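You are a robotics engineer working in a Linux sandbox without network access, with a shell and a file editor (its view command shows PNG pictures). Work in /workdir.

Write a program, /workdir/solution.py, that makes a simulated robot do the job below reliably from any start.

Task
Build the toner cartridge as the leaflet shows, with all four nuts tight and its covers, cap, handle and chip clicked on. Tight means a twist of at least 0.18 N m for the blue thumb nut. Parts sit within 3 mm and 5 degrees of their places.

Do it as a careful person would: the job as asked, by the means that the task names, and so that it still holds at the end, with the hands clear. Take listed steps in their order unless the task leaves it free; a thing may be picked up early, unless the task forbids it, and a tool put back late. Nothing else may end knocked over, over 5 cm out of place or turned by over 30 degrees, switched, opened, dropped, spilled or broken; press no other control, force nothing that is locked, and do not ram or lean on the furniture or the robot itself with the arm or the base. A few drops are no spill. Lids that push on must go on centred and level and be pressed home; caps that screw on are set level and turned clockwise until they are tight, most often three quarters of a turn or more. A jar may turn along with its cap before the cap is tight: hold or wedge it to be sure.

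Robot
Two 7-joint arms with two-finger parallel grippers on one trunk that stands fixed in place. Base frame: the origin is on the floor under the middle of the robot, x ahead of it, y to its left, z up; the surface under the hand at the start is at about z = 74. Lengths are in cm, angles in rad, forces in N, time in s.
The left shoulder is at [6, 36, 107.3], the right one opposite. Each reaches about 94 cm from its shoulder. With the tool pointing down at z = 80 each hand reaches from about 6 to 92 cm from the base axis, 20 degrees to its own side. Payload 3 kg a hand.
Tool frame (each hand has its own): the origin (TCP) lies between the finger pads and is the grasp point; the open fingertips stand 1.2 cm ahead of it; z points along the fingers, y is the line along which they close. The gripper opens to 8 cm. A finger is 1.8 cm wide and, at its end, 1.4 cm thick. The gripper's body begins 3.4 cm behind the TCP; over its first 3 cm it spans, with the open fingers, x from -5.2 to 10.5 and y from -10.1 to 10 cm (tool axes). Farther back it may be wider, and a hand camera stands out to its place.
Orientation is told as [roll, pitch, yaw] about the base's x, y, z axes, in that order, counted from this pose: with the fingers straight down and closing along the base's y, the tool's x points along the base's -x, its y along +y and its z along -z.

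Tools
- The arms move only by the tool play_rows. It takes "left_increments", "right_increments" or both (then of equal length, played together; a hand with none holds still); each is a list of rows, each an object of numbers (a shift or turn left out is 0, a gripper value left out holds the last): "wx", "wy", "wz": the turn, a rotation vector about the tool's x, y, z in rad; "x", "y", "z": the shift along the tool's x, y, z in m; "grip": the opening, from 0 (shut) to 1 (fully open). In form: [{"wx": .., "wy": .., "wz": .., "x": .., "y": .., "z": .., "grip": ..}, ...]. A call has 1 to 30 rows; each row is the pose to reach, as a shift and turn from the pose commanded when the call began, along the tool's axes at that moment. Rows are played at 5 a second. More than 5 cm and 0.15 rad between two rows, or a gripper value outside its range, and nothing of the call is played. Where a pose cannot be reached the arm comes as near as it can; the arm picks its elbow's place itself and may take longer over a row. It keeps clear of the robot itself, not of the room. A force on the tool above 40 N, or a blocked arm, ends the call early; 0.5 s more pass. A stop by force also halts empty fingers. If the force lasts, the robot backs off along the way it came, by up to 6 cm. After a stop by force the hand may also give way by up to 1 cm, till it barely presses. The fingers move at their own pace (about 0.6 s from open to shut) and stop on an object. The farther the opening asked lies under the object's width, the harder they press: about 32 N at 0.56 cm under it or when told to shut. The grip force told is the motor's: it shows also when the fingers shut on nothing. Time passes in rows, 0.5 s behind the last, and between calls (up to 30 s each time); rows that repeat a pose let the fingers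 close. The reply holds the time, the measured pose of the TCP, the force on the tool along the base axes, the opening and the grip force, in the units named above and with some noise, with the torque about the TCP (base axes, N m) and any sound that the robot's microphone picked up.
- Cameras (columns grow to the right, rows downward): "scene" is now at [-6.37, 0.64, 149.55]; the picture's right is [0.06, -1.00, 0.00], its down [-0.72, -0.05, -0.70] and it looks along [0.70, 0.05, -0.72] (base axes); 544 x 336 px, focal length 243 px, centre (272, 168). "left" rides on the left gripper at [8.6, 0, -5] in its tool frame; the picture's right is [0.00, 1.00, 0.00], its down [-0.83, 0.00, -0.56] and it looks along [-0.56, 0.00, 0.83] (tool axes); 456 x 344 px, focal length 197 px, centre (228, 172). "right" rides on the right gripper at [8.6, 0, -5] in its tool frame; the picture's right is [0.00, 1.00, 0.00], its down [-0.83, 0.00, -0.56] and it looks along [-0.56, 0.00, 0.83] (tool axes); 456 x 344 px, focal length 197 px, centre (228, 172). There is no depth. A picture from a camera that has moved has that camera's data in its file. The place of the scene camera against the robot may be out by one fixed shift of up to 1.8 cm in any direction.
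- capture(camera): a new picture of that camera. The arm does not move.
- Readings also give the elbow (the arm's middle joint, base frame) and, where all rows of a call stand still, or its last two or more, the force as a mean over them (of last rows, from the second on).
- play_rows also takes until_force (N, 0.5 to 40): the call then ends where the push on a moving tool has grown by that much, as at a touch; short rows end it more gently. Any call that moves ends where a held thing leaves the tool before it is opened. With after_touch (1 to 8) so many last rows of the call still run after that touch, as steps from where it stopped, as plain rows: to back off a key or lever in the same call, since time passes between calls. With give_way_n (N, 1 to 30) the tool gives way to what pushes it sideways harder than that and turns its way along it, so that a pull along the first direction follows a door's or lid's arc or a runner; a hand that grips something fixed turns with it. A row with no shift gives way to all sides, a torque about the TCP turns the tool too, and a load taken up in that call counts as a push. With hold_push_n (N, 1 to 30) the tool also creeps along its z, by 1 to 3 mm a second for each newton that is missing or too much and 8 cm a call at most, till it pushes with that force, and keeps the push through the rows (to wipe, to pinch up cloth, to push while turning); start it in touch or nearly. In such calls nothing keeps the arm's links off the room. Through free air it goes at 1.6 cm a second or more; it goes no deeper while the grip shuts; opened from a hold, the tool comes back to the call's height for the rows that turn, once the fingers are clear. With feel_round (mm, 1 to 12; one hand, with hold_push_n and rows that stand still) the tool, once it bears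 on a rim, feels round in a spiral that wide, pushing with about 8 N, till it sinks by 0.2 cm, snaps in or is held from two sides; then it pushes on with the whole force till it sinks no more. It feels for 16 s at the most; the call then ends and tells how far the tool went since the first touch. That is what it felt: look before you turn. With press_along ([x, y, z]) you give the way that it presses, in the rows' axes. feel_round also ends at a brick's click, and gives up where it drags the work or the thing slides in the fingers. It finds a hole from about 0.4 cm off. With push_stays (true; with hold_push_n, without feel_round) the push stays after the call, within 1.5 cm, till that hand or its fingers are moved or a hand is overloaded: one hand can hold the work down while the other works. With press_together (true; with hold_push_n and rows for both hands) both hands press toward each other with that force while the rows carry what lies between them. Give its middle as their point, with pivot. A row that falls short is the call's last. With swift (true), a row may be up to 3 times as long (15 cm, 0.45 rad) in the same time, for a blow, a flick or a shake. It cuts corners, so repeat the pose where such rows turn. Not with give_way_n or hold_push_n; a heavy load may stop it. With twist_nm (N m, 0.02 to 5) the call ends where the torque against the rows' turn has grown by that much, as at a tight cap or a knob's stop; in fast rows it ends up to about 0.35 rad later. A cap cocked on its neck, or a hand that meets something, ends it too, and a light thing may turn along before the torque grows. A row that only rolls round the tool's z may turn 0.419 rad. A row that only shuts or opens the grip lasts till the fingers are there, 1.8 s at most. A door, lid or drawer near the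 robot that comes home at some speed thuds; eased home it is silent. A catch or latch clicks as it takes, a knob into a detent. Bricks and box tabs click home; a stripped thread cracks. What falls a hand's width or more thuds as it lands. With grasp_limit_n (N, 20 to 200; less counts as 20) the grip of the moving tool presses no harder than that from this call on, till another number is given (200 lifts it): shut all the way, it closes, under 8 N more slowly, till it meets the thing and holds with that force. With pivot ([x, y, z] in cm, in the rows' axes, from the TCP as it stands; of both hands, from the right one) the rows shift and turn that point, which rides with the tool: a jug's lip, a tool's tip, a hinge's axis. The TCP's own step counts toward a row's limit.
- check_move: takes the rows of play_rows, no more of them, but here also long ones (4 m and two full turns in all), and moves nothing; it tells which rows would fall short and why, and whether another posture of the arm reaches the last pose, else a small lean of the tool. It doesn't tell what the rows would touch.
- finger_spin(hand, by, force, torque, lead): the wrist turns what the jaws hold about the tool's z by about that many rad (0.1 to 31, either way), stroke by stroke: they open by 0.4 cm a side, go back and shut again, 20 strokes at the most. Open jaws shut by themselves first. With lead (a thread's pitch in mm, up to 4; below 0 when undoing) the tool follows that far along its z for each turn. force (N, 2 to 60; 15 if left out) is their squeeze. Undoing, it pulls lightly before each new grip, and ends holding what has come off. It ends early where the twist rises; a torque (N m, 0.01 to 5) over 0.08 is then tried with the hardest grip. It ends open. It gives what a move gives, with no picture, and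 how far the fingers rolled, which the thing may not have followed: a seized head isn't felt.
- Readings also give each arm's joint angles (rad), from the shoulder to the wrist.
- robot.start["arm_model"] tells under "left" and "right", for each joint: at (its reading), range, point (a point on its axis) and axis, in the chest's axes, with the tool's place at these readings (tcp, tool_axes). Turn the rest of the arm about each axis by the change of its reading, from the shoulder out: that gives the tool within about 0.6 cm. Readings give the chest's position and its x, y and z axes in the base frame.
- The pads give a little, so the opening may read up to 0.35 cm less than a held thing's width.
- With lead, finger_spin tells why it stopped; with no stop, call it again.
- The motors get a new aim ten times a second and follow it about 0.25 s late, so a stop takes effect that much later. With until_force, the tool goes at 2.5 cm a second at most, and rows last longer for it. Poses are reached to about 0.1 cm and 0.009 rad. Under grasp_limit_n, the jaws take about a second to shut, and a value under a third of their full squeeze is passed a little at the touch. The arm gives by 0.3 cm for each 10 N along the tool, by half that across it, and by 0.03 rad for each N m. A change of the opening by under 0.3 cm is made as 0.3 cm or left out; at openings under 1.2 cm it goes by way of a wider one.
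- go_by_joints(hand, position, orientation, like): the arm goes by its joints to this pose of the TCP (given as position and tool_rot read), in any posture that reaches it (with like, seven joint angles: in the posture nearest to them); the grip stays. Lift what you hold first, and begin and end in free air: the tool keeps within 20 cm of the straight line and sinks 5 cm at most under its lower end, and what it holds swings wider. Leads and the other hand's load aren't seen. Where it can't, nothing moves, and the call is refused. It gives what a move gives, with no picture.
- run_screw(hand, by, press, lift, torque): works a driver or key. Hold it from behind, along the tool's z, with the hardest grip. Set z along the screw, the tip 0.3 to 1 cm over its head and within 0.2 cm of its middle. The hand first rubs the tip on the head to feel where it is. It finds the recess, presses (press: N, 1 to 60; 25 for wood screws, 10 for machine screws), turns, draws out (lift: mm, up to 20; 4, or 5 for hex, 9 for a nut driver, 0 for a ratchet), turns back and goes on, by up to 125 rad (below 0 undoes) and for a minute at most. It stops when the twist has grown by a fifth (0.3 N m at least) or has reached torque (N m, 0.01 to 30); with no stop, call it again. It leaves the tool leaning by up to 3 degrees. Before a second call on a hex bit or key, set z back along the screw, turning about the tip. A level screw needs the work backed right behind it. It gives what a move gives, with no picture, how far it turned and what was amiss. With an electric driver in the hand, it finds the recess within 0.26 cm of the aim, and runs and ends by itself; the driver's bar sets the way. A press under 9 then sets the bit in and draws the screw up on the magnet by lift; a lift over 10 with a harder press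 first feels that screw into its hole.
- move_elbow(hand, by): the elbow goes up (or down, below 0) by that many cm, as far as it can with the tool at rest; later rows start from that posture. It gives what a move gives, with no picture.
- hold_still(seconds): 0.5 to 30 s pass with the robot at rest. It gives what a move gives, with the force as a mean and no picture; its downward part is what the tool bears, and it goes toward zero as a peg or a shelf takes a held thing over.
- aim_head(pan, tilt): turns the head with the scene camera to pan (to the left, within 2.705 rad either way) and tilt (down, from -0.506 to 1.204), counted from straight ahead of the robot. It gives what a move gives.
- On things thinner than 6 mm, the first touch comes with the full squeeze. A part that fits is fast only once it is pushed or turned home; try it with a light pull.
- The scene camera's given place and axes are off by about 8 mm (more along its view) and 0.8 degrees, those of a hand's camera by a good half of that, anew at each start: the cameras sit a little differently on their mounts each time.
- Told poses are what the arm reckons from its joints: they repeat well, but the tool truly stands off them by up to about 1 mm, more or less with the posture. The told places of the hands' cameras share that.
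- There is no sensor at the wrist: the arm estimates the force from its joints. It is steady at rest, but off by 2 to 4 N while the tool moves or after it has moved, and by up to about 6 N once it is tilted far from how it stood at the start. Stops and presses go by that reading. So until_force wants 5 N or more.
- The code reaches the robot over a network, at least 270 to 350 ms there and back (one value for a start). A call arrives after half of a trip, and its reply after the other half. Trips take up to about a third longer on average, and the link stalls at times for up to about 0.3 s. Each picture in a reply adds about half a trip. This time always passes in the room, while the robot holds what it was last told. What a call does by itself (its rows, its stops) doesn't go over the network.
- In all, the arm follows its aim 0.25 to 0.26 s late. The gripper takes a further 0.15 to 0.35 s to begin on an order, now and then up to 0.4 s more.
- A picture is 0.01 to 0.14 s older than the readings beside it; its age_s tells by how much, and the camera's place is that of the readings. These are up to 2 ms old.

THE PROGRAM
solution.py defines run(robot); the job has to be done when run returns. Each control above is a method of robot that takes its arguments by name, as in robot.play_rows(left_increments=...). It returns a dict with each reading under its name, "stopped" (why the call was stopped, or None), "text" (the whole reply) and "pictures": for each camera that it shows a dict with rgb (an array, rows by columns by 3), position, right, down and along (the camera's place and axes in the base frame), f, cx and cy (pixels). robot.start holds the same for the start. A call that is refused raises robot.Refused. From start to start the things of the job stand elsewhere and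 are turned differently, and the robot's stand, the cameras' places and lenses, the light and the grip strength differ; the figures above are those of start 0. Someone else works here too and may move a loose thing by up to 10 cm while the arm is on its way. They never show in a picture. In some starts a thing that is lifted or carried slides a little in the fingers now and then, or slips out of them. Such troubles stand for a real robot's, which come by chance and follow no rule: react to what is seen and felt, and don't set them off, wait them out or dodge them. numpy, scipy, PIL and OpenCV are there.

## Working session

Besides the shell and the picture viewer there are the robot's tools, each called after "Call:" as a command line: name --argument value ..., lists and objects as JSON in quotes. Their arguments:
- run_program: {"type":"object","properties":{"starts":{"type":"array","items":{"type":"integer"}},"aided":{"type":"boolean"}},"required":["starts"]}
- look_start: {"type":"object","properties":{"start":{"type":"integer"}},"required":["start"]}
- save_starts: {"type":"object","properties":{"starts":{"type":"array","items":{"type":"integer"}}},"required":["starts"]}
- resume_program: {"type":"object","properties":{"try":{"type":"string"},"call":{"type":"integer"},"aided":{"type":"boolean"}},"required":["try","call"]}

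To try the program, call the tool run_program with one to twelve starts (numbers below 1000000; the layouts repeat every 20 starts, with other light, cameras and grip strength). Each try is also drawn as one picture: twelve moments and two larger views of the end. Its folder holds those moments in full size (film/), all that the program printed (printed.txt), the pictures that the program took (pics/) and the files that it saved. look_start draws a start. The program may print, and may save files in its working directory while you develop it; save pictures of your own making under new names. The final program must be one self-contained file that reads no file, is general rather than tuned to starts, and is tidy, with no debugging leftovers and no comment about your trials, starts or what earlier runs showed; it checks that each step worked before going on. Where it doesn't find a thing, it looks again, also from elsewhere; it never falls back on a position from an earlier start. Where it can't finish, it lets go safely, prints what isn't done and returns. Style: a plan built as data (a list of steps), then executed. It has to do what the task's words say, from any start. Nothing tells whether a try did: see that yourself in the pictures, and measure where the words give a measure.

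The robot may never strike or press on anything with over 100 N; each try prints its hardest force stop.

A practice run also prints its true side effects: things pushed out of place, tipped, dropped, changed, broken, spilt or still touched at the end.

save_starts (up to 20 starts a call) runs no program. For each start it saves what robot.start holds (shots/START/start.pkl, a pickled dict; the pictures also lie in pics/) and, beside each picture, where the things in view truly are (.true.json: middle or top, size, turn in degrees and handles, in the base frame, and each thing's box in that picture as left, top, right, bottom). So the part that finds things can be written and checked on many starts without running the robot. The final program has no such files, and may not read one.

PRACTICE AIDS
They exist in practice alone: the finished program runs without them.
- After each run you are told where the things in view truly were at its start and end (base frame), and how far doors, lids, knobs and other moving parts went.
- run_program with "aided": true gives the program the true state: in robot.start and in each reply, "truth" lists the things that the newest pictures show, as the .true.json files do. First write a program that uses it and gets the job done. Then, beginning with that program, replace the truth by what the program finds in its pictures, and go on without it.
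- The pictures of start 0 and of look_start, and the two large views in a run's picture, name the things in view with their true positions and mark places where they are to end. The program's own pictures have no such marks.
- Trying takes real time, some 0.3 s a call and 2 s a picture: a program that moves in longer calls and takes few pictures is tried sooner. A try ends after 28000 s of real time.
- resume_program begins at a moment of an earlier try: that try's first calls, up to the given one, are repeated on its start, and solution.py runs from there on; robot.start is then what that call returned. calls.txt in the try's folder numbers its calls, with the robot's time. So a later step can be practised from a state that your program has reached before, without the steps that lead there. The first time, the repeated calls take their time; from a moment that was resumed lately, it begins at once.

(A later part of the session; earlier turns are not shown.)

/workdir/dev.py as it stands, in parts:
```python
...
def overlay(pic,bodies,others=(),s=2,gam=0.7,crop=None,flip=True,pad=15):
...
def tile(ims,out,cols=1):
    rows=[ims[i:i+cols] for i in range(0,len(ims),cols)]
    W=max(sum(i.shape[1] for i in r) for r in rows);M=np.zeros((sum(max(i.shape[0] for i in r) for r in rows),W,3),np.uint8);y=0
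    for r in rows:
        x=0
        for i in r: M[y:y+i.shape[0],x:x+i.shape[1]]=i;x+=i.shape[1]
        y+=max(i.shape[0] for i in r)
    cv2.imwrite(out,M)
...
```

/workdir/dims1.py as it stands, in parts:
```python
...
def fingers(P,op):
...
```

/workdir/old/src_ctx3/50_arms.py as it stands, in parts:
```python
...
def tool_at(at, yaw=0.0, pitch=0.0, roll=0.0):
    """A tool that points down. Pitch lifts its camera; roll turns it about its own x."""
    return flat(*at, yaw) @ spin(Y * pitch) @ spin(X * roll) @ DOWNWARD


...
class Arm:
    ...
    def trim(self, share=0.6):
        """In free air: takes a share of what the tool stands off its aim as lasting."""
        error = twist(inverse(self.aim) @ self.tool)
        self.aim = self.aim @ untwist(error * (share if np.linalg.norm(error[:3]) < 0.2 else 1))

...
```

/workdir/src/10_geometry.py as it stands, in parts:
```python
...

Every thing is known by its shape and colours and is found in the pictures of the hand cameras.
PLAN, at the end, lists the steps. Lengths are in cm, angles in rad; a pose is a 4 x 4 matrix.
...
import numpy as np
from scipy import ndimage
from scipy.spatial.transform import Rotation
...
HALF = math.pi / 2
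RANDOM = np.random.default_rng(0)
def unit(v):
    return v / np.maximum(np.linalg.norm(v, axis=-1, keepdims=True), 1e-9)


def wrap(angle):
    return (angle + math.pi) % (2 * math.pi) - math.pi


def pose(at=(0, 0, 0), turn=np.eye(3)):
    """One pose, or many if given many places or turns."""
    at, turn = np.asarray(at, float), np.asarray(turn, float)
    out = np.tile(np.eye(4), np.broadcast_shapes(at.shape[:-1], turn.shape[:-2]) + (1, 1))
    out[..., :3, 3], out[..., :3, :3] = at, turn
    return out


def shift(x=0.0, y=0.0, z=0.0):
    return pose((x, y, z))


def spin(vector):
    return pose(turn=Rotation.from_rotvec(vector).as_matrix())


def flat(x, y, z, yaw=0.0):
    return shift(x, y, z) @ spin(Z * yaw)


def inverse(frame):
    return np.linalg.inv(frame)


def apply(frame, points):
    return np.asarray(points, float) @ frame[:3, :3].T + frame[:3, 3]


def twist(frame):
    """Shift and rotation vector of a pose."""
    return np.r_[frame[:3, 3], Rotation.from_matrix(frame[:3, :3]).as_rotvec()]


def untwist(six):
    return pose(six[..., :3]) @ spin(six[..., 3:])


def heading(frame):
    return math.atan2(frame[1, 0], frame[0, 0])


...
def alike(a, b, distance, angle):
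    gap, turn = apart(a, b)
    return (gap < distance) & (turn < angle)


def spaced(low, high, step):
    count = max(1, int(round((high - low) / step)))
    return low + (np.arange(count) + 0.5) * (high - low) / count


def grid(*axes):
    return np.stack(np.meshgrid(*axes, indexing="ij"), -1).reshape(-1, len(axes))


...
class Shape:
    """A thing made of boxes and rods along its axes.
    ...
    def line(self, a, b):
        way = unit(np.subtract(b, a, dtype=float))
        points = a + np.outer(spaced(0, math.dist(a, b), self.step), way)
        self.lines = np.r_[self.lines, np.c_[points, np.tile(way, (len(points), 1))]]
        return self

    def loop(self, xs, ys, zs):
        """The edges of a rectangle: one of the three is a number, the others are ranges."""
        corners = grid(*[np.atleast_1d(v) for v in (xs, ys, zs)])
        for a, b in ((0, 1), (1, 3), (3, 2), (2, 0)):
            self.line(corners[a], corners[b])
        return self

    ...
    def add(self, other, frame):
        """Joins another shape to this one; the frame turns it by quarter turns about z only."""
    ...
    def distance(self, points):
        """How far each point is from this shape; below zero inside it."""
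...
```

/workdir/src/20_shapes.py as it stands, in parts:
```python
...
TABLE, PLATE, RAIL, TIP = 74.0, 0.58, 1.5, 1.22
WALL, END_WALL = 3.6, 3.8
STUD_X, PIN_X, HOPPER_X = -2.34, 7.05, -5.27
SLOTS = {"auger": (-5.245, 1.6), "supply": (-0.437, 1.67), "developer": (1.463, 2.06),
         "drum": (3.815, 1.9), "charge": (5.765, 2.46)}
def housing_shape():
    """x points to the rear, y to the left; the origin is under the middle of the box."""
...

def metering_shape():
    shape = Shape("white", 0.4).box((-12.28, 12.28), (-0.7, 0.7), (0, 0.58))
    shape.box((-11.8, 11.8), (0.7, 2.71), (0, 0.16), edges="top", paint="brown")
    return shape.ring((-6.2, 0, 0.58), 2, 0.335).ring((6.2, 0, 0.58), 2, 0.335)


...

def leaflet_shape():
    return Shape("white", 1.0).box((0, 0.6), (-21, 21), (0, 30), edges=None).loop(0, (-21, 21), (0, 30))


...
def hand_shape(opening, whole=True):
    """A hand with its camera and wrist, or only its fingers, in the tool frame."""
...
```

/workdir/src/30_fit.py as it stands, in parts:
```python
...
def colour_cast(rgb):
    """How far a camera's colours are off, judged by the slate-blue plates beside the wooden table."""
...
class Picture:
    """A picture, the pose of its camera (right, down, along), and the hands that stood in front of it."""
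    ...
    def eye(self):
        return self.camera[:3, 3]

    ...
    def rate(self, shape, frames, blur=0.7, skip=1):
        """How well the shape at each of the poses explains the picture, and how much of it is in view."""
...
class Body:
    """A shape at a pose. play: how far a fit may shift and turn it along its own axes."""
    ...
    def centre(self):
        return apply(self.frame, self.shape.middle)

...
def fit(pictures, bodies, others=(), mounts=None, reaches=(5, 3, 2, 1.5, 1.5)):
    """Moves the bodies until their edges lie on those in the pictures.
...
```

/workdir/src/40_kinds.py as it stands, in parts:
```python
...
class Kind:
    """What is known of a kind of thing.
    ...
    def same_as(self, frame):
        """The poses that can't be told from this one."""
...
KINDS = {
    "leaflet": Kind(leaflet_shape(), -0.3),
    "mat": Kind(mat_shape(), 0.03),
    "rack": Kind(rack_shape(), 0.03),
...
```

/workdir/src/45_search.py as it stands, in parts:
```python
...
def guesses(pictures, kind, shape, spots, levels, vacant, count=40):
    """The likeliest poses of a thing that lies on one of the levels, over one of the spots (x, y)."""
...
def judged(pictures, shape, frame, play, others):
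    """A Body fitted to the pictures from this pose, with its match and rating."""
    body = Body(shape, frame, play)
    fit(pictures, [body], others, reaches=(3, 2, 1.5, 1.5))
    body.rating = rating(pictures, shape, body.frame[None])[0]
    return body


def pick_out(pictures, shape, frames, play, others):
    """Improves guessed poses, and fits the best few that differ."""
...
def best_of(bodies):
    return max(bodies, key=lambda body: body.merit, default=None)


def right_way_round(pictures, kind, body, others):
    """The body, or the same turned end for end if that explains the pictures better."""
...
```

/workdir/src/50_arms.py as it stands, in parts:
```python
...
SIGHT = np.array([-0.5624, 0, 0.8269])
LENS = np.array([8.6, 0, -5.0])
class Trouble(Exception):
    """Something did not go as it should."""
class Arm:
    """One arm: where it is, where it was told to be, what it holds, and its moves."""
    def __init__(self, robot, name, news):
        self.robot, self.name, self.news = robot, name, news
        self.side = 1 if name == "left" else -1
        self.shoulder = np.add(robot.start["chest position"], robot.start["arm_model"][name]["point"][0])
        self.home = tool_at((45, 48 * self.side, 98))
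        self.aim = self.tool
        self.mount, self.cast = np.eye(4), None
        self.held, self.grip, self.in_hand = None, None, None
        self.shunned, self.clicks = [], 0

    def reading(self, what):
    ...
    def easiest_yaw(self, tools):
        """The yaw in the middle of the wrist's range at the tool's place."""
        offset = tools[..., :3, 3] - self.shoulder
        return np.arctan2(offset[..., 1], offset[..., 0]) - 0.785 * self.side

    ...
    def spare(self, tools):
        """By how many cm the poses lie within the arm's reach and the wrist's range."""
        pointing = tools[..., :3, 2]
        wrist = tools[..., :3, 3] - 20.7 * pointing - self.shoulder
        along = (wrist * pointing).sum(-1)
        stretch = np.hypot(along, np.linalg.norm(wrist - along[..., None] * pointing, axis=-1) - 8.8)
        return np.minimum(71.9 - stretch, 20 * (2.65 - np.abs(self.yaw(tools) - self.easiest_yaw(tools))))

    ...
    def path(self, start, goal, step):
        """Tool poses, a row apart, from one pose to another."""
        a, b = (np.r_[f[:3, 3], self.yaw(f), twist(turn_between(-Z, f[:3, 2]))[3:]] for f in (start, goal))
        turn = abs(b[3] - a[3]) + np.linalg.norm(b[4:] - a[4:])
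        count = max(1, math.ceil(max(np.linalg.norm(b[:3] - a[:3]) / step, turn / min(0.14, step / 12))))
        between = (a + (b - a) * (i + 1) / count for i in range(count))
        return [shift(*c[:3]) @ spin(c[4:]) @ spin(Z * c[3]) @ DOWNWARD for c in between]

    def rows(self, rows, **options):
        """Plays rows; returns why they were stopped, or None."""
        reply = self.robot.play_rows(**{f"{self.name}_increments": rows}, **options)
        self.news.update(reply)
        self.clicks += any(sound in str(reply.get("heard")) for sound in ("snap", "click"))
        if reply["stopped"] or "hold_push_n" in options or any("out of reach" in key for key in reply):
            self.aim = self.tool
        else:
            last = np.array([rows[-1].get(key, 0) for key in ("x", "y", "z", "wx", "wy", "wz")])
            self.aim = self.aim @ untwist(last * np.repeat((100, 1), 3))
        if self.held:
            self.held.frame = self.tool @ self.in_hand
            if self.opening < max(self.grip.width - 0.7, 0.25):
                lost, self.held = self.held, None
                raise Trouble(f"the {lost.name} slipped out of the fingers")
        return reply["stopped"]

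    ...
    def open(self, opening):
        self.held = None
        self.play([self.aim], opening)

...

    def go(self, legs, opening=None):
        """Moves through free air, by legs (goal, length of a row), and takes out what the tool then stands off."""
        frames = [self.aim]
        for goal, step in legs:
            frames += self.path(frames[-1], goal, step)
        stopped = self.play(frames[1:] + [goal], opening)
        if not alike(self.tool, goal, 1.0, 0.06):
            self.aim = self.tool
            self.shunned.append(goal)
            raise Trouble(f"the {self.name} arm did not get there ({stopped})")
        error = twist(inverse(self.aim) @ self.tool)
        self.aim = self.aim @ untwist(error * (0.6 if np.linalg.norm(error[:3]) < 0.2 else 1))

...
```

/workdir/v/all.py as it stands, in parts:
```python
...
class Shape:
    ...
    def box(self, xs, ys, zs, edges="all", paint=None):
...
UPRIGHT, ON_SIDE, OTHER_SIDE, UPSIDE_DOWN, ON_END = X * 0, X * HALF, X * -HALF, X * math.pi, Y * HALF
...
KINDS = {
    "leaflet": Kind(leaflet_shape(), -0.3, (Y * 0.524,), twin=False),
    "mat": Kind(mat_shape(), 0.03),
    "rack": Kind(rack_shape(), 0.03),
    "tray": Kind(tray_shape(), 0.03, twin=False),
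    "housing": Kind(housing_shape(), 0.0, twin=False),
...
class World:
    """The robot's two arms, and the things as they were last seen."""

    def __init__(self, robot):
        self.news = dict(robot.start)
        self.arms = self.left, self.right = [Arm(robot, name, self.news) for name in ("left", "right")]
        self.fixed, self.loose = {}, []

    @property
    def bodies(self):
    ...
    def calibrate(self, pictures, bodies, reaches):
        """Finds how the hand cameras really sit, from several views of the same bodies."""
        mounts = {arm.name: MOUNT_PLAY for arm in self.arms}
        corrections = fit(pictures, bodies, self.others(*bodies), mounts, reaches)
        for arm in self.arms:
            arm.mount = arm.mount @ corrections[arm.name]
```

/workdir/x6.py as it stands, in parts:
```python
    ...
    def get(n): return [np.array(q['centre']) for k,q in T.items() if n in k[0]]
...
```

```bash
cd /workdir && python3 - <<'E'
p='/workdir/src/50_arms.py';s=open(p).read()
i=s.index('    def go(self')
s=s[:i]+'''    def trim(self):
        """In free air: takes what the tool stands off its aim as lasting."""
        error = twist(inverse(self.aim) @ self.tool)
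        self.aim = self.aim @ untwist(error * (0.6 if np.linalg.norm(error[:3]) < 0.2 else 1))

    def go(self, legs, opening=None):
        """Moves through free air, by legs: each a goal and the length of its rows."""
        frames = [self.aim]
        for goal, step in legs:
            frames += [] if alike(frames[-1], goal, 1e-3, 1e-4) else self.path(frames[-1], goal, step)
        stopped = self.play(frames[1:] + [goal], opening)
        self.trim()
        if not alike(self.tool, goal, 1.0, 0.06):
            self.shunned.append(goal)
            raise Trouble(f"the {self.name} arm did not get there ({stopped})")

    def settle(self, goal, step=1.5):
        """Moves through free air to just this pose."""
        for _ in range(2):
            if not alike(self.tool, goal, 0.07, 0.006):
                self.go([(goal, step)])

    def back_off(self, distance=2.5):
        """Draws the hand back along its fingers."""
        goal = self.tool @ shift(z=-distance)
        self.pressing = False
        self.play(self.path(self.aim, goal, 1.0) + [goal])
        self.trim()
'''
s=s.replace('''        self.held, self.grip, self.in_hand = None, None, None
        self.shunned, self.clicks = [], 0
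''','''        self.held, self.move, self.in_hand = None, None, None
        self.shunned, self.clicks, self.pressing = [], 0, False
''').replace("self.grip.width","self.move.grip.width")
s=s.replace('''                lost, self.held = self.held, None
''','''                lost, self.held = self.held, None
                lost.frame = shift(z=TABLE + 1 - lost.shape.lowest(lost.frame)) @ lost.frame
''')
open(p,'w').write(s)
E
cat > src/60_world.py <<'E'


# ---------------------------------------------------------------- what stands where

WORK_AREA = grid(np.arange(42, 96, 0.5), np.arange(-66, 70, 0.5))
STANDING = ("leaflet", "housing", "rack", "tray", "mat")
ANY_LEVEL = (0.3, 1.5, 2.7, 4.0)
SEEN, SURE = 1.0, 1.35


class Obstacles:
    """The table and the things (shape, pose) that a hand or a part has to keep clear of."""

    def __init__(self, things):
        self.broad = [(shape, inverse(frame)) for shape, frame in things if shape.step > 0.6]
        self.points = np.concatenate([np.zeros((0, 3))] + [
            apply(frame, np.r_[shape.lines[:, :3], shape.skin[:0 if shape.step > 0.6 else None, :3]])
            for shape, frame in things])

    def gap(self, shape, frame):
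        """The room around a shape at this pose; of more than 2 cm nothing is told."""
        corners = apply(frame, shape.corners)
        low, high = corners.min(0) - 2, corners.max(0) + 2
        near = self.points[self.points[:, 2] > low[2]]
        near = near[((near > low) & (near < high)).all(1)]
        return min(low[2] + 2 - TABLE, shape.distance(apply(inverse(frame), near)).min(initial=2),
                   *(other.distance(apply(back, corners)).min() for other, back in self.broad))


class World:
    """The robot's two arms, and the things as they were last seen."""

    def __init__(self, robot):
        self.robot, news = robot, dict(robot.start)
        self.arms = self.left, self.right = [Arm(robot, name, news) for name in ("left", "right")]
        self.standing, self.loose, self.mounted = {}, [], {}

    @property
    def housing(self):
        return self.standing["housing"]

    @property
    def bodies(self):
        return list(self.standing.values()) + self.loose

    def others(self, *but):
        return [(body.shape, body.frame) for body in self.bodies if body not in but]

    def partner(self, arm):
        return self.right if arm is self.left else self.left

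    def hand(self, arm):
        return hand_shape(arm.opening), arm.tool

    def assemble(self):
        """Makes the housing's shape that of all that is mounted so far."""
        self.housing.shape = housing_shape()
        for seat, height in self.mounted.items():
            self.housing.shape.add(KINDS[seat.name].shape, shift(z=height) @ seat.frame)

    # ---- moving

    def room_for(self, arm, opening=None):
        """A function that tells the room around the arm's hand, and what it holds, at a pose of the tool."""
        obstacles = Obstacles(self.others(arm.held) + [self.hand(self.partner(arm))])
        load = [(hand_shape(max(arm.opening, round(opening or 0, 1))), np.eye(4))]
        load += [(arm.held.shape, arm.in_hand)] if arm.held else []
        return lambda tool: min(obstacles.gap(shape, tool @ frame) for shape, frame in load)

    def travel(self, arm, goal, opening=None):
        """Takes the hand up, across and down to the goal, by the lowest way that keeps clear."""
        if arm.pressing:
            arm.back_off()
        room, pace = self.room_for(arm, opening), 3.5 if arm.held else 4.5
        lowest = min(arm.aim[2, 3], goal[2, 3])
        ways = sorted(itertools.product(np.arange(0, 27, 1.5), (0, 8, 18)), key=sum)
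        for rise, back in ways:
            up, over = (shift(z=max(lowest + rise - frame[2, 3], 0)) @ frame for frame in (arm.aim, goal))
            corners = [up, shift(-back) @ up, shift(-back) @ over, over] if back else [up, over]
            across = (frame for a, b in zip(corners, corners[1:]) for frame in arm.path(a, b, 3))
            if all(room(frame) > 1.3 for frame in itertools.chain((over, up), across)):
                legs = [(up, 2)] + [(corner, pace) for corner in corners[1:]] + [(goal, 2)]
                return arm.go(legs, opening)
        raise Trouble(f"there is no free way for the {arm.name} hand")

    def park(self, arm):
        if not alike(arm.aim, arm.home, 2, 0.1):
            self.travel(arm, arm.home)

    # ---- looking

    def look(self, arm):
        data = self.robot.capture(camera=arm.name)["pictures"][arm.name]
        if arm.cast is None:
            arm.cast = colour_cast(data["rgb"])
        hands = [(hand_shape(arm.opening, False), arm.tool), self.hand(self.partner(arm))]
        return Picture(data, arm.name, arm.mount, arm.cast, hands)

    def view(self, arm, target, distance, yaw=0.0, pitch=0.0, aside=0.0):
        """A picture of the target, from as near to the given distance and side as the hand can go."""
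        middle = arm.easiest_yaw(pose(target))
        tool = tool_at(target, middle + np.clip(wrap(yaw - middle), -2.4, 2.4), pitch)
        tool, room = tool @ pose(aside * Y - LENS - distance * SIGHT), self.room_for(arm)
        for _ in range(60):
            if arm.spare(tool) < 1.5:
                tool = pose(unit(arm.shoulder - tool[:3, 3])) @ tool
            elif room(tool) < 1.9:
                tool = shift(-0.5, 0, 1) @ tool
        self.travel(arm, tool)
        return self.look(arm)

    def nearer_arm(self, point):
        return min(self.arms, key=lambda arm: np.linalg.norm(arm.shoulder - point))

    def candidates(self, pictures, body, spots, levels):
        """Bodies like this one that the pictures may show over the spots, apart from those already known."""
        kind, others = KINDS[body.name], self.others(body)
        solid = [(shape, inverse(frame)) for shape, frame in others if "slate" not in (shape.paint, body.shape.paint)]

        def vacant(points):
            return np.all([np.ones(len(points))] + [s.distance(apply(back, points)) > 0.25 for s, back in solid], 0)

        frames = guesses(pictures, kind, body.shape, spots, levels, vacant)
        found = pick_out(pictures, body.shape, frames, self.leeway(body), others) if len(frames) else []
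        found = [b for b in found if body.name in STANDING or vacant(b.centre[None])[0]]
        if found and not kind.twin:
            return [right_way_round(pictures, kind, best_of(found), others)]
        return found

    @staticmethod
    def leeway(body):
        """The steps by which a search shifts and turns a guess."""
        if body.name in STANDING:
            return np.array([1.0, 1.0, 0.2, 1e-4, 1e-4, 0.08])
        return KINDS[body.name].play(0.6, min(0.3, 1.0 / body.shape.radius))

    def adopt(self, body, found):
        """Takes over the pose of what was found, if that is convincing."""
        if found is None or found.merit < SEEN:
            return False
        body.frame, body.match, body.rating = found.frame, found.match, found.rating
        if body.name in STANDING:
            body.frame = shift(z=np.clip(found.frame[2, 3], TABLE - 0.15, TABLE + 0.15) - found.frame[2, 3]) @ body.frame
        return True

    def refind(self, pictures, body):
        """Finds a body again, where it was or some way off; returns whether the pictures show it."""
        kind, others, leeway = KINDS[body.name], self.others(body), self.leeway(body)
        kept = judged(pictures, body.shape, body.frame, 0.3 * leeway, others)
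        found = pick_out(pictures, body.shape, np.array([body.frame] * 10), leeway, others)
        if kind.small or best_of([kept] + found).merit < SURE:
            spots = WORK_AREA[np.linalg.norm(WORK_AREA - body.centre[:2], axis=1) < (4 if kept.merit > SEEN else 14)]
            level = body.shape.lowest(body.frame) - TABLE
            levels = ANY_LEVEL if kept.merit < SEEN and body.name not in STANDING else [level]
            found += self.candidates(pictures, body, spots, levels)
        best = best_of(found)
        return self.adopt(body, kept if kept.merit + (0.02 if kind.small else 0.1) > best.merit else best)

    def search(self, body):
        """Looks for a body all over the table, beginning where it was last seen."""
        places = sorted(grid([56, 74], [-40, -14, 12, 38], [TABLE]), key=lambda p: np.linalg.norm(p - body.centre))
        levels = [KINDS[body.name].level] if body.name in STANDING else ANY_LEVEL
        for place in [np.r_[body.centre[:2], TABLE]] + places:
            arm = self.nearer_arm(place)
            self.park(self.partner(arm))
            pictures = [self.view(arm, place, 27, 0, 0.3, aside) for aside in (-6, 6)]
            spots = WORK_AREA[np.abs(WORK_AREA - place[:2]).max(1) < 22]
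            if self.adopt(body, best_of(self.candidates(pictures, body, spots, levels))):
                return
        raise Trouble(f"the {body.name} is nowhere to be seen")

    def check_hold(self, picture, arm):
        """Finds how the held part sits in the fingers; it can only have slid or turned between the pads."""
        part, closing = arm.held, np.abs(arm.in_hand[1, :3]) > 0.7
        others = self.others(part)
        for slide in (0.5, 1.5):
            play = KINDS[part.name].play(np.where(closing, 0.02, slide), np.where(closing, slide / 3, 0.004))
            kept = judged([picture], part.shape, part.frame, np.minimum(play, np.repeat((0.15, 0.03), 3)), others)
            best = best_of(pick_out([picture], part.shape, np.array([part.frame] * 16), play, others))
            if self.adopt(part, kept if kept.merit + 0.1 > best.merit else best):
                arm.in_hand = inverse(arm.tool) @ part.frame
                return
        raise Trouble(f"the {part.name} is not to be seen in the hand")
E
cat > src/70_planning.py <<'E'


# ---------------------------------------------------------------- choosing arm, grip and place

@dataclass(eq=False)
class Seat:
    """Where a part belongs, in the housing's frame, and how it gets there.

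    stops: the heights above the seat at which it is lined up on its way down. release: the height
    at which it is let go or pressed. rest: the height at which it then stays. presses: points on
    the part where fingertips may press it home; only parts that click on have them.
    """
    name: str
    frame: np.ndarray
    stops: tuple
    release: float
    rest: float = 0.0
    presses: tuple = ()


@dataclass(eq=False)
class Station:
    """The poses that a part may have at one end of a move, and what the hand has to mind there."""
    frames: np.ndarray
    obstacles: Obstacles
    taking: bool = False
    floors: np.ndarray = TABLE
    steepest: float = 1.1
    costs: np.ndarray = 0.0


@dataclass(eq=False)
class Move:
    """An arm, a grip, and the part's pose at each station."""
    arm: Arm
    grip: Grip
    frames: list
    cost: float
    to_seat: bool = False

    def tool(self, station=0):
        return self.frames[station] @ self.grip.frame


def crowding(gap):
    """What it costs to have so little room."""
    return np.where(gap > 0.04, 1.2 * np.clip(1 - gap / 0.5, 0, 1) ** 2 + 0.3 * np.clip(1 - gap / 1.5, 0, 1), np.inf)


def best_move(arm, grips, stations):
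    """The cheapest move of one arm. Room is the slowest to reckon, so it is guessed until a choice hangs on it."""
    strains, costs = [], []
    for station in stations:
        tools = station.frames[:, None] @ np.array([grip.frame for grip in grips])
        strain = arm.strain(tools, station.steepest) + np.reshape(station.costs, (-1, 1))
        guess = strain + 0.25 + crowding(hand_shape(3.0).lowest(tools) - np.reshape(station.floors, (-1, 1)))
        usable = np.isfinite(guess).any(0)
        grips = list(itertools.compress(grips, usable))
        strains, costs = ([table[:, usable] for table in tables] for tables in (strains + [strain], costs + [guess]))
        if not grips:
            return None
    totals = np.array([grip.cost for grip in grips]) + sum(cost.min(0) for cost in costs)
    checked, best = set(), None
    for _ in range(600):
        g = totals.argmin()
        if totals[g] >= (best.cost if best else np.inf):
            break
        grip, rows = grips[g], [cost[:, g].argmin() for cost in costs]
        for end, (station, row) in enumerate(zip(stations, rows)):
            if (end, row, g) not in checked:
                checked.add((end, row, g))
                hand = hand_shape(round(grip.to_take if station.taking else grip.to_leave, 1))
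                gap = station.obstacles.gap(hand, station.frames[row] @ grip.frame)
                costs[end][row, g] = strains[end][row, g] + crowding(gap)
        total = grip.cost + sum(cost[row, g] for cost, row in zip(costs, rows))
        if total < (best.cost if best else np.inf):
            best = Move(arm, grip, [station.frames[row] for station, row in zip(stations, rows)], total)
        totals[g] = grip.cost + sum(cost[:, g].min() for cost in costs)
    return best


def choose(arms, grips, *stations):
    """The cheapest move of any of the arms; None if nothing will do."""
    return min(filter(None, (best_move(arm, grips, stations) for arm in arms)), key=lambda m: m.cost, default=None)


def taking(world, part, frame):
    kind = KINDS[part.name]
    obstacles = Obstacles(world.others(part) + [(part.shape, frame)])
    return Station(kind.same_as(frame), obstacles, True, part.shape.lowest(frame) if kind.small else TABLE)


def leaving(world, part, frames, steepest=1.1, costs=0.0):
    floors = part.shape.lowest(frames) - 0.1 if KINDS[part.name].small else TABLE
    return Station(frames, Obstacles(world.others(part)), False, floors, steepest, costs)


def seating(world, part, seat):
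    kind = KINDS[part.name]
    frames = kind.same_as(world.housing.frame @ shift(z=seat.release) @ seat.frame)
    return leaving(world, part, frames, 0.35 if kind.small else 0.65)


def free_spots(world, part):
    """Places on the plates with room to set down a small part."""
    spots = np.concatenate([apply(plate.frame, grid(*[spaced(2 - size, size - 2, 2.5) for size in plate.shape.corners.max(0)[:2]], [PLATE]))
                            for plate in world.standing.values() if plate.shape.paint == "slate"])
    points = Obstacles(world.others(part)).points
    room = cKDTree(points[points[:, 2] > TABLE + PLATE + 0.3, :2]).query(spots[:, :2])[0] - part.shape.radius
    merit = np.minimum(room, 6) - 0.1 * np.linalg.norm(spots - part.centre, axis=1) - 100 * (room < 1.5)
    chosen = []
    for spot in spots[np.argsort(-merit)[:(merit > -50).sum()]]:
        if len(chosen) < 8 and all(math.dist(spot, other) > 5 for other in chosen):
            chosen.append(spot)
    return np.reshape(chosen, (-1, 3))


def berths(world, part, upright=True):
    """Places where a part can be set down in order to be taken anew, and what each costs.

    A small part may be let go a little tilted, and falls upright; or it is laid with its top toward
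    the robot, where there is room for the hand to lean that sets it up.
    """
    kind = KINDS[part.name]
    if kind.small:
        tilts = [UPRIGHT, X * 0.26, X * -0.26, Y * 0.26, Y * -0.26]
        if upright:
            turns = [(yaw, tilt, tilt) for yaw in np.arange(12) * math.pi / 6 for tilt in tilts]
        else:
            turns = [(yaw - side * HALF, X * side * HALF + tilt, tilt)
                     for yaw in (-0.3, 0, 0.3) for side in (-1, 1) for tilt in tilts[:3]]
        lying = np.array([flat(0, 0, 0.1, yaw) @ kind.lying(rest) for yaw, rest, _ in turns])
        frames = pose(free_spots(world, part))[:, None] @ lying
        costs = [np.linalg.norm(tilt) for *_, tilt in turns] + 0.15 * RANDOM.random(frames.shape[:2])
        return frames.reshape(-1, 4, 4), costs.ravel()
    places = [world.housing.frame @ shift(x, 0, WALL) for x in (0.3, -3)]
    if kind.round_axis is None:
        places += [world.standing["tray"].frame @ shift(0, y, RAIL) for y in (10, 7, 4, 1, -2, -5)]
    frames = [place @ flat(0, 0, 0.1, yaw) @ kind.lying(UPRIGHT) for place in places for yaw in (0, math.pi)]
    obstacles = Obstacles(world.others(part))
    frames = np.reshape([f for f in frames if obstacles.gap(part.shape, shift(z=0.8) @ f) > 0.7], (-1, 4, 4))
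    return frames, np.zeros(len(frames))


def route(world, part, seat):
    """The next move of a part: to its seat if one hold will do, else to a berth from which it can go on."""
    kind, home, here = KINDS[part.name], seating(world, part, seat), taking(world, part, part.frame)
    move = choose(world.arms, kind.grips, here, home)
    if move:
        move.to_seat = True
        return move
    frames, costs = berths(world, part)
    for _ in range(8):
        move = choose(world.arms, kind.grips, here, leaving(world, part, frames, costs=costs)) if len(frames) else None
        if not move:
            break
        left = pose(move.frames[1][:3, 3]) @ shift(z=-0.1) @ spin(Z * heading(move.frames[1]))
        if choose(world.arms, kind.grips, taking(world, part, left), home):
            return move
        other = ~alike(frames, move.frames[1], 1.5, 4 if kind.small else 1)
        frames, costs = frames[other], costs[other]
    frames, costs = berths(world, part, upright=False)
    if kind.small and len(frames):
        costs = costs + 5 * alike(frames, part.frame, 4, 0.6)
        return choose(world.arms, kind.grips, here, leaving(world, part, frames, costs=costs))
    return None
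E
sed -i 's/^from scipy import ndimage/from scipy import ndimage\nfrom scipy.spatial import cKDTree/' src/10_geometry.py
```

```text
(no output)
```

```bash
cd /workdir && python3 - <<'E'
p='/workdir/src/60_world.py';s=open(p).read()
s=s.replace('''        solid = [(shape, inverse(frame)) for shape, frame in others if "slate" not in (shape.paint, body.shape.paint)]
''','''        solid = [(s, inverse(frame)) for s, frame in others if (s.paint == "slate") == (body.shape.paint == "slate")]
''').replace("np.array([1.0, 1.0, 0.2, 1e-4, 1e-4, 0.08])","np.array([1.2, 1.2, 0.3, 1e-4, 1e-4, 0.1])")
open(p,'w').write(s)
p='/workdir/src/20_shapes.py';s=open(p).read()
s=s.replace('''def leaflet_shape():
    return Shape("white", 1.0).box((0, 0.6), (-21, 21), (0, 30), edges=None).loop(0, (-21, 21), (0, 30))
''','''def leaflet_shape(height=30.0):
    shape = Shape("white", 0.7).box((0, 0.6), (-21, 21), (0, height), edges=None).line((0, -21, 0), (0, 21, 0))
    return shape.line((0, -21, 0), (0, -21, height)).line((0, 21, 0), (0, 21, height))
''')
open(p,'w').write(s)
E
cat > src/80_survey.py <<'E'


# ---------------------------------------------------------------- the first look round

LOADS = {"rack": ("drum", "supply", "developer", "charge", "auger"),
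         "tray": ("guard", "metering", "lid", "bar", "bar"),
         "mat": ("cap", "handle", "nut", "nut", "nut", "nut", "chip")}


def unplaced(name, near=(68, 0, TABLE)):
    return Body(KINDS[name].shape, pose(near), name=name)


def calibrate(world, pictures, bodies, reaches):
    """Finds how the hand cameras really sit, from several views of the same bodies."""
    for body in bodies:
        body.play = 0.5 * world.leeway(body)
        if body.name in STANDING:
            body.frame, body.play = flat(*body.frame[:2, 3], TABLE, heading(body.frame)), (1, 1, 1e-4, 1e-4, 1e-4, 0.1)
    mounts = {arm.name: np.repeat((0.6, 0.01), 3) for arm in world.arms}
    corrections = fit(pictures, bodies, world.others(*bodies), mounts, reaches)
    for arm in world.arms:
        arm.mount = arm.mount @ corrections[arm.name]


def find_leaflet(world, pictures):
    """The leaflet leans back behind the housing; the pictures show its foot."""
    x, y = world.housing.frame[:2, 3]
    places = grid(x + np.arange(8, 26, 0.25), y + np.arange(-24, 24, 1.0), [TABLE])
    frames = pose(places) @ spin(Y * math.pi / 6)
    best = frames[sum(picture.rate(leaflet_shape(5), frames, 1.2)[0] for picture in pictures).argmax()]
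    return Body(leaflet_shape(), best, name="leaflet")


def find_part(world, pictures, name, plate):
    """Finds a part on or beside its plate. A roller is likeliest to lie right across the rack."""
    body, kind = unplaced(name), KINDS[name]
    offsets = apply(inverse(plate.frame), np.c_[WORK_AREA, np.full(len(WORK_AREA), TABLE)])[:, :2]
    spots = WORK_AREA[(np.abs(offsets) < plate.shape.corners.max(0)[:2] + 5).all(1)]
    found = world.candidates(pictures, body, spots, [kind.level])
    if found and kind.round_axis == 0:
        across = apply(inverse(plate.frame), best_of(found).centre)[1]
        racked = judged(pictures, body.shape, plate.frame @ shift(0, across, 2.6), kind.play(0.15, 0.01), world.others())
        found = [racked] if racked.merit + 0.2 > best_of(found).merit else found
    if world.adopt(body, best_of(found)):
        world.loose.append(body)


def survey(world):
    """Finds the housing, the plates and the parts on them."""
    left, right = world.arms
    wide = [world.view(right, (68, -16, TABLE), 37, 0, 0.4), world.view(left, (68, 27, TABLE), 37, 0, 0.4)]
    for name in ("housing", "rack", "tray", "mat"):
        body = unplaced(name)
        found = [b for picture in wide for b in world.candidates([picture], body, WORK_AREA, [KINDS[name].level])]
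        if not world.adopt(body, best_of(found), 0.8):
            world.search(body)
        world.standing[name] = body
    housing, rack, tray, mat = world.standing.values()
    middle = (housing.centre + mat.centre) / 2
    views = {"rack": [wide[1], world.view(left, rack.centre, 28, 0.7, 0.4)],
             "mat": wide + [world.view(right, middle, 28, 1.1, 0.4)],
             "tray": [wide[0], world.view(right, tray.centre, 28, -0.7, 0.4)]}
    views["mat"].append(world.view(left, middle, 28, -1.1, 0.4))
    pictures = views["mat"] + [views["rack"][1], views["tray"][1]]
    calibrate(world, pictures, [rack, tray, mat], (14, 10, 7, 5, 3))
    world.refind(views["mat"][2:], housing)
    calibrate(world, pictures, world.bodies, (3, 2, 1.5))
    leaflet = find_leaflet(world, views["mat"])
    for plate, names in LOADS.items():
        for name in names:
            find_part(world, views[plate], name, world.standing[plate])
    calibrate(world, pictures, world.bodies, (2, 1.5))
    world.standing["leaflet"] = leaflet
E
python3 - <<'E'
p='/workdir/src/60_world.py';s=open(p).read()
s=s.replace("def adopt(self, body, found):","def adopt(self, body, found, enough=SEEN):").replace("found is None or found.merit < SEEN","found is None or found.merit < enough")
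s=s.replace('''    "leaflet": Kind(leaflet_shape(), -0.3),\n''','')
s=s.replace('STANDING = ("leaflet", "housing"','STANDING = ("housing"')
open(p,'w').write(s)
p='/workdir/src/40_kinds.py';s=open(p).read()
s=s.replace('''    "leaflet": Kind(leaflet_shape(), -0.3),\n''','')
open(p,'w').write(s)
E
cat > t3.py <<'E'
# offline survey on saved pictures of run 016
from dev import *
NM=dict(housing='housing',auger='auger',supply='supply',developer='developer',charge='charge',drum='imaging',bar='bearing',lid='lid',metering='metering',guard='guard',nut='nut',cap='cap',chip='chip',handle='handle')
def err(b,T):
    c=[np.array(q['centre']) for q in T if NM.get(b.name,'#') in q['name']]
    return min((b.centre-x for x in c),key=np.linalg.norm) if c else np.full(3,np.nan)
class FR:
    def __init__(s,n): s.start=load(f'shots/{n%20}/start.pkl')
def offline(s):
    out,T=load(f'runs/016_start{s}/survey.pkl');w=World(FR(s));P=[]
    def view(arm,*a,**k):
        o=out[len(P)];assert o['hand']==arm.name
        if arm.cast is None: arm.cast=colour_cast(o['pic']['rgb'])
        P.append(Picture(o['pic'],o['hand'],arm.mount,arm.cast,[(hand_shape(round(o['opening'],1),False),o['tool'])]));return P[-1]
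    w.view=view;survey(w);return w,P,T
if __name__=='__main__':
  ims=[]
  for s in map(int,sys.argv[1:]):
    t=time.time();w,P,T=offline(s)
    print('---',s,round(time.time()-t,1),len(w.loose),'leaflet',w.standing['leaflet'].frame[:3,3])
    print('; '.join(f'{b.name} {b.match:.2f}/{b.rating:.2f}'+(f' ERR{err(b,T).round(2)}' if np.linalg.norm(err(b,T))>.25 and b.name!='housing' else '') for b in w.bodies))
    ims+=[overlay(p,w.bodies,s=1.3) for p in (P[2],P[4],P[5])]
    pickle.dump([(b.name,b.frame) for b in w.bodies],open(f'v/world{s}.pkl','wb'))
  tile(ims,f'v/a{sys.argv[1]}.png',3)
E
export OMP_NUM_THREADS=1 OPENBLAS_NUM_THREADS=1; (python3 t3.py 20 21 22 243 24 > /tmp/o1 2>&1 &  python3 t3.py 25 26 27 28 29 >/tmp/o2 2>&1; wait); cat /tmp/o1 /tmp/o2
```

```text
--- 20 13.8 16 leaflet [85.022  3.805 74.   ]
housing 0.84/1.07; rack 0.85/0.78; tray 0.89/0.48; mat 0.85/1.04; leaflet 0.00/0.00; drum 0.73/0.91; supply 0.81/1.01; developer 0.73/0.84; charge 0.71/0.72; auger 0.45/0.68 ERR[-0.01 -0.41  0.95]; guard 0.94/1.15; metering 0.84/1.24; lid 0.85/1.22; bar 0.93/1.24; cap 0.93/1.28; handle 0.76/0.97; nut 0.89/1.18; nut 0.90/1.18; nut 0.90/1.14; nut 0.87/1.18; chip 0.72/0.91
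--- 21 13.3 17 leaflet [89.676 -7.654 74.   ]
housing 0.86/1.09; rack 0.88/0.99; tray 0.90/0.51; mat 0.84/1.09; leaflet 0.00/0.00; drum 0.72/0.89; supply 0.86/1.00; developer 0.80/0.88; charge 0.74/0.79; auger 0.58/0.71 ERR[ 0.19  0.07 -0.26]; guard 0.91/1.22; metering 0.88/1.13; lid 0.83/1.19; bar 0.93/1.28; bar 0.88/1.23; cap 0.93/1.34; handle 0.83/1.06; nut 0.90/1.20; nut 0.88/1.18; nut 0.89/1.18; nut 0.88/1.21; chip 0.85/0.78
--- 22 12.9 17 leaflet [86.646 15.147 74.   ]
housing 0.90/1.15; rack 0.89/0.79; tray 0.93/0.44; mat 0.86/1.05; leaflet 0.00/0.00; drum 0.81/0.93; supply 0.85/1.04; developer 0.86/0.87; charge 0.78/0.74; auger 0.63/0.62; guard 0.95/1.24; metering 0.91/1.33; lid 0.88/1.23; bar 0.85/1.38; bar 0.86/1.19 ERR[ 0.06 -0.3  -0.2 ]; cap 0.94/1.28; handle 0.76/1.12; nut 0.93/1.21; nut 0.93/1.19; nut 0.91/1.16; nut 0.92/1.15; chip 0.90/0.92
--- 243 12.9 16 leaflet [86.528 15.721 74.   ]
housing 0.86/1.06; rack 0.90/0.80; tray 0.89/0.55; mat 0.80/1.03; leaflet 0.00/0.00; drum 0.75/0.90; supply 0.80/1.03; developer 0.77/0.80; charge 0.69/0.76; auger 0.50/0.61; guard 0.94/1.29; metering 0.84/1.25; lid 0.86/1.03; bar 0.97/1.30; cap 0.93/1.33; handle 0.82/0.98; nut 0.89/1.21; nut 0.91/1.20; nut 0.92/1.19; nut 0.91/1.19; chip 0.71/0.95
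--- 24 13.1 17 leaflet [85.    -2.113 74.   ]
housing 0.85/1.11; rack 0.86/0.80; tray 0.92/0.53; mat 0.84/1.05; leaflet 0.00/0.00; drum 0.79/0.90; supply 0.84/0.97; developer 0.76/0.91; charge 0.74/0.71; auger 0.53/0.67; guard 0.91/1.27; metering 0.84/1.21; lid 0.85/1.19; bar 0.94/1.25; bar 0.89/1.16; cap 0.91/1.24; handle 0.74/1.10; nut 0.92/1.18; nut 0.88/1.16; nut 0.89/1.16; nut 0.82/0.74; chip 0.85/1.06
--- 25 13.7 16 leaflet [86.646  3.296 74.   ]
housing 0.86/1.05; rack 0.89/0.91; tray 0.87/0.52; mat 0.80/1.15; leaflet 0.00/0.00; drum 0.80/0.93; supply 0.85/1.07; developer 0.83/0.78; charge 0.74/0.77; auger 0.56/0.59 ERR[ 0.07  0.21 -0.15]; guard 0.89/1.22; metering 0.88/1.04; lid 0.80/1.12; bar 0.90/1.27 ERR[ 0.06 -0.34 -0.03]; cap 0.94/1.32; handle 0.74/1.07; nut 0.91/1.21; nut 0.65/0.91 ERR[-0.03  0.03 -0.52]; nut 0.87/1.03; nut 0.57/0.85 ERR[0.16 0.05 0.75]; chip 0.86/0.90
--- 26 12.9 17 leaflet [85.605  7.946 74.   ]
housing 0.88/1.19; rack 0.91/0.94; tray 0.92/0.60; mat 0.87/1.06; leaflet 0.00/0.00; drum 0.83/0.97; supply 0.87/1.00; developer 0.87/0.71; charge 0.76/0.76; auger 0.57/0.64; guard 0.93/1.22; metering 0.84/1.24; lid 0.89/1.19; bar 0.97/1.28; bar 0.95/1.26; cap 0.93/1.31; handle 0.84/0.98; nut 0.93/1.19; nut 0.92/1.18; nut 0.92/1.10; nut 0.63/0.93 ERR[-0.14 -0.02 -0.38]; chip 0.91/0.93
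--- 27 12.7 17 leaflet [85.234 10.057 74.   ]
housing 0.86/1.00; rack 0.92/0.97; tray 0.91/0.53; mat 0.86/1.07; leaflet 0.00/0.00; drum 0.77/0.95; supply 0.83/0.97; developer 0.80/0.85; charge 0.75/0.76; auger 0.50/0.52 ERR[ 0.35  0.42 -0.09]; guard 0.94/1.19; metering 0.85/1.21; lid 0.85/1.12; bar 0.98/1.29; bar 0.95/1.05; cap 0.92/1.35; handle 0.83/0.92; nut 0.91/1.15; nut 0.92/1.16; nut 0.91/1.14; nut 0.89/1.07; chip 0.60/0.92
--- 28 12.4 16 leaflet [90.591 16.145 74.   ]
housing 0.83/1.06; rack 0.82/0.78; tray 0.90/0.56; mat 0.84/1.08; leaflet 0.00/0.00; drum 0.77/0.88 ERR[0.08 0.24 0.  ]; supply 0.86/0.93 ERR[ 0.08  0.31 -0.05]; developer 0.76/0.82 ERR[ 0.08  0.32 -0.03]; charge 0.71/0.69; auger 0.57/0.60; guard 0.81/1.23; metering 0.83/1.14; lid 0.82/1.21; bar 0.94/1.27; cap 0.91/1.25; handle 0.79/0.92; nut 0.86/1.18; nut 0.88/1.16; nut 0.90/1.13; nut 0.88/1.19; chip 0.83/0.98
--- 29 12.8 17 leaflet [89.596  8.823 74.   ]
housing 0.88/1.07; rack 0.87/0.96; tray 0.90/0.57; mat 0.82/1.10; leaflet 0.00/0.00; drum 0.78/0.93; supply 0.87/1.07; developer 0.81/0.78; charge 0.74/0.79; auger 0.59/0.79 ERR[ 19.99 -29.45  -1.17]; guard 0.95/1.26; metering 0.87/1.28; lid 0.86/1.16; bar 0.97/1.22; bar 0.00/1.07 ERR[ 0.16 -0.35 -0.81]; cap 0.91/1.25; handle 0.82/0.90; nut 0.92/1.19; nut 0.91/1.21; nut 0.93/1.19; nut 0.92/1.19; chip 0.89/0.94
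```

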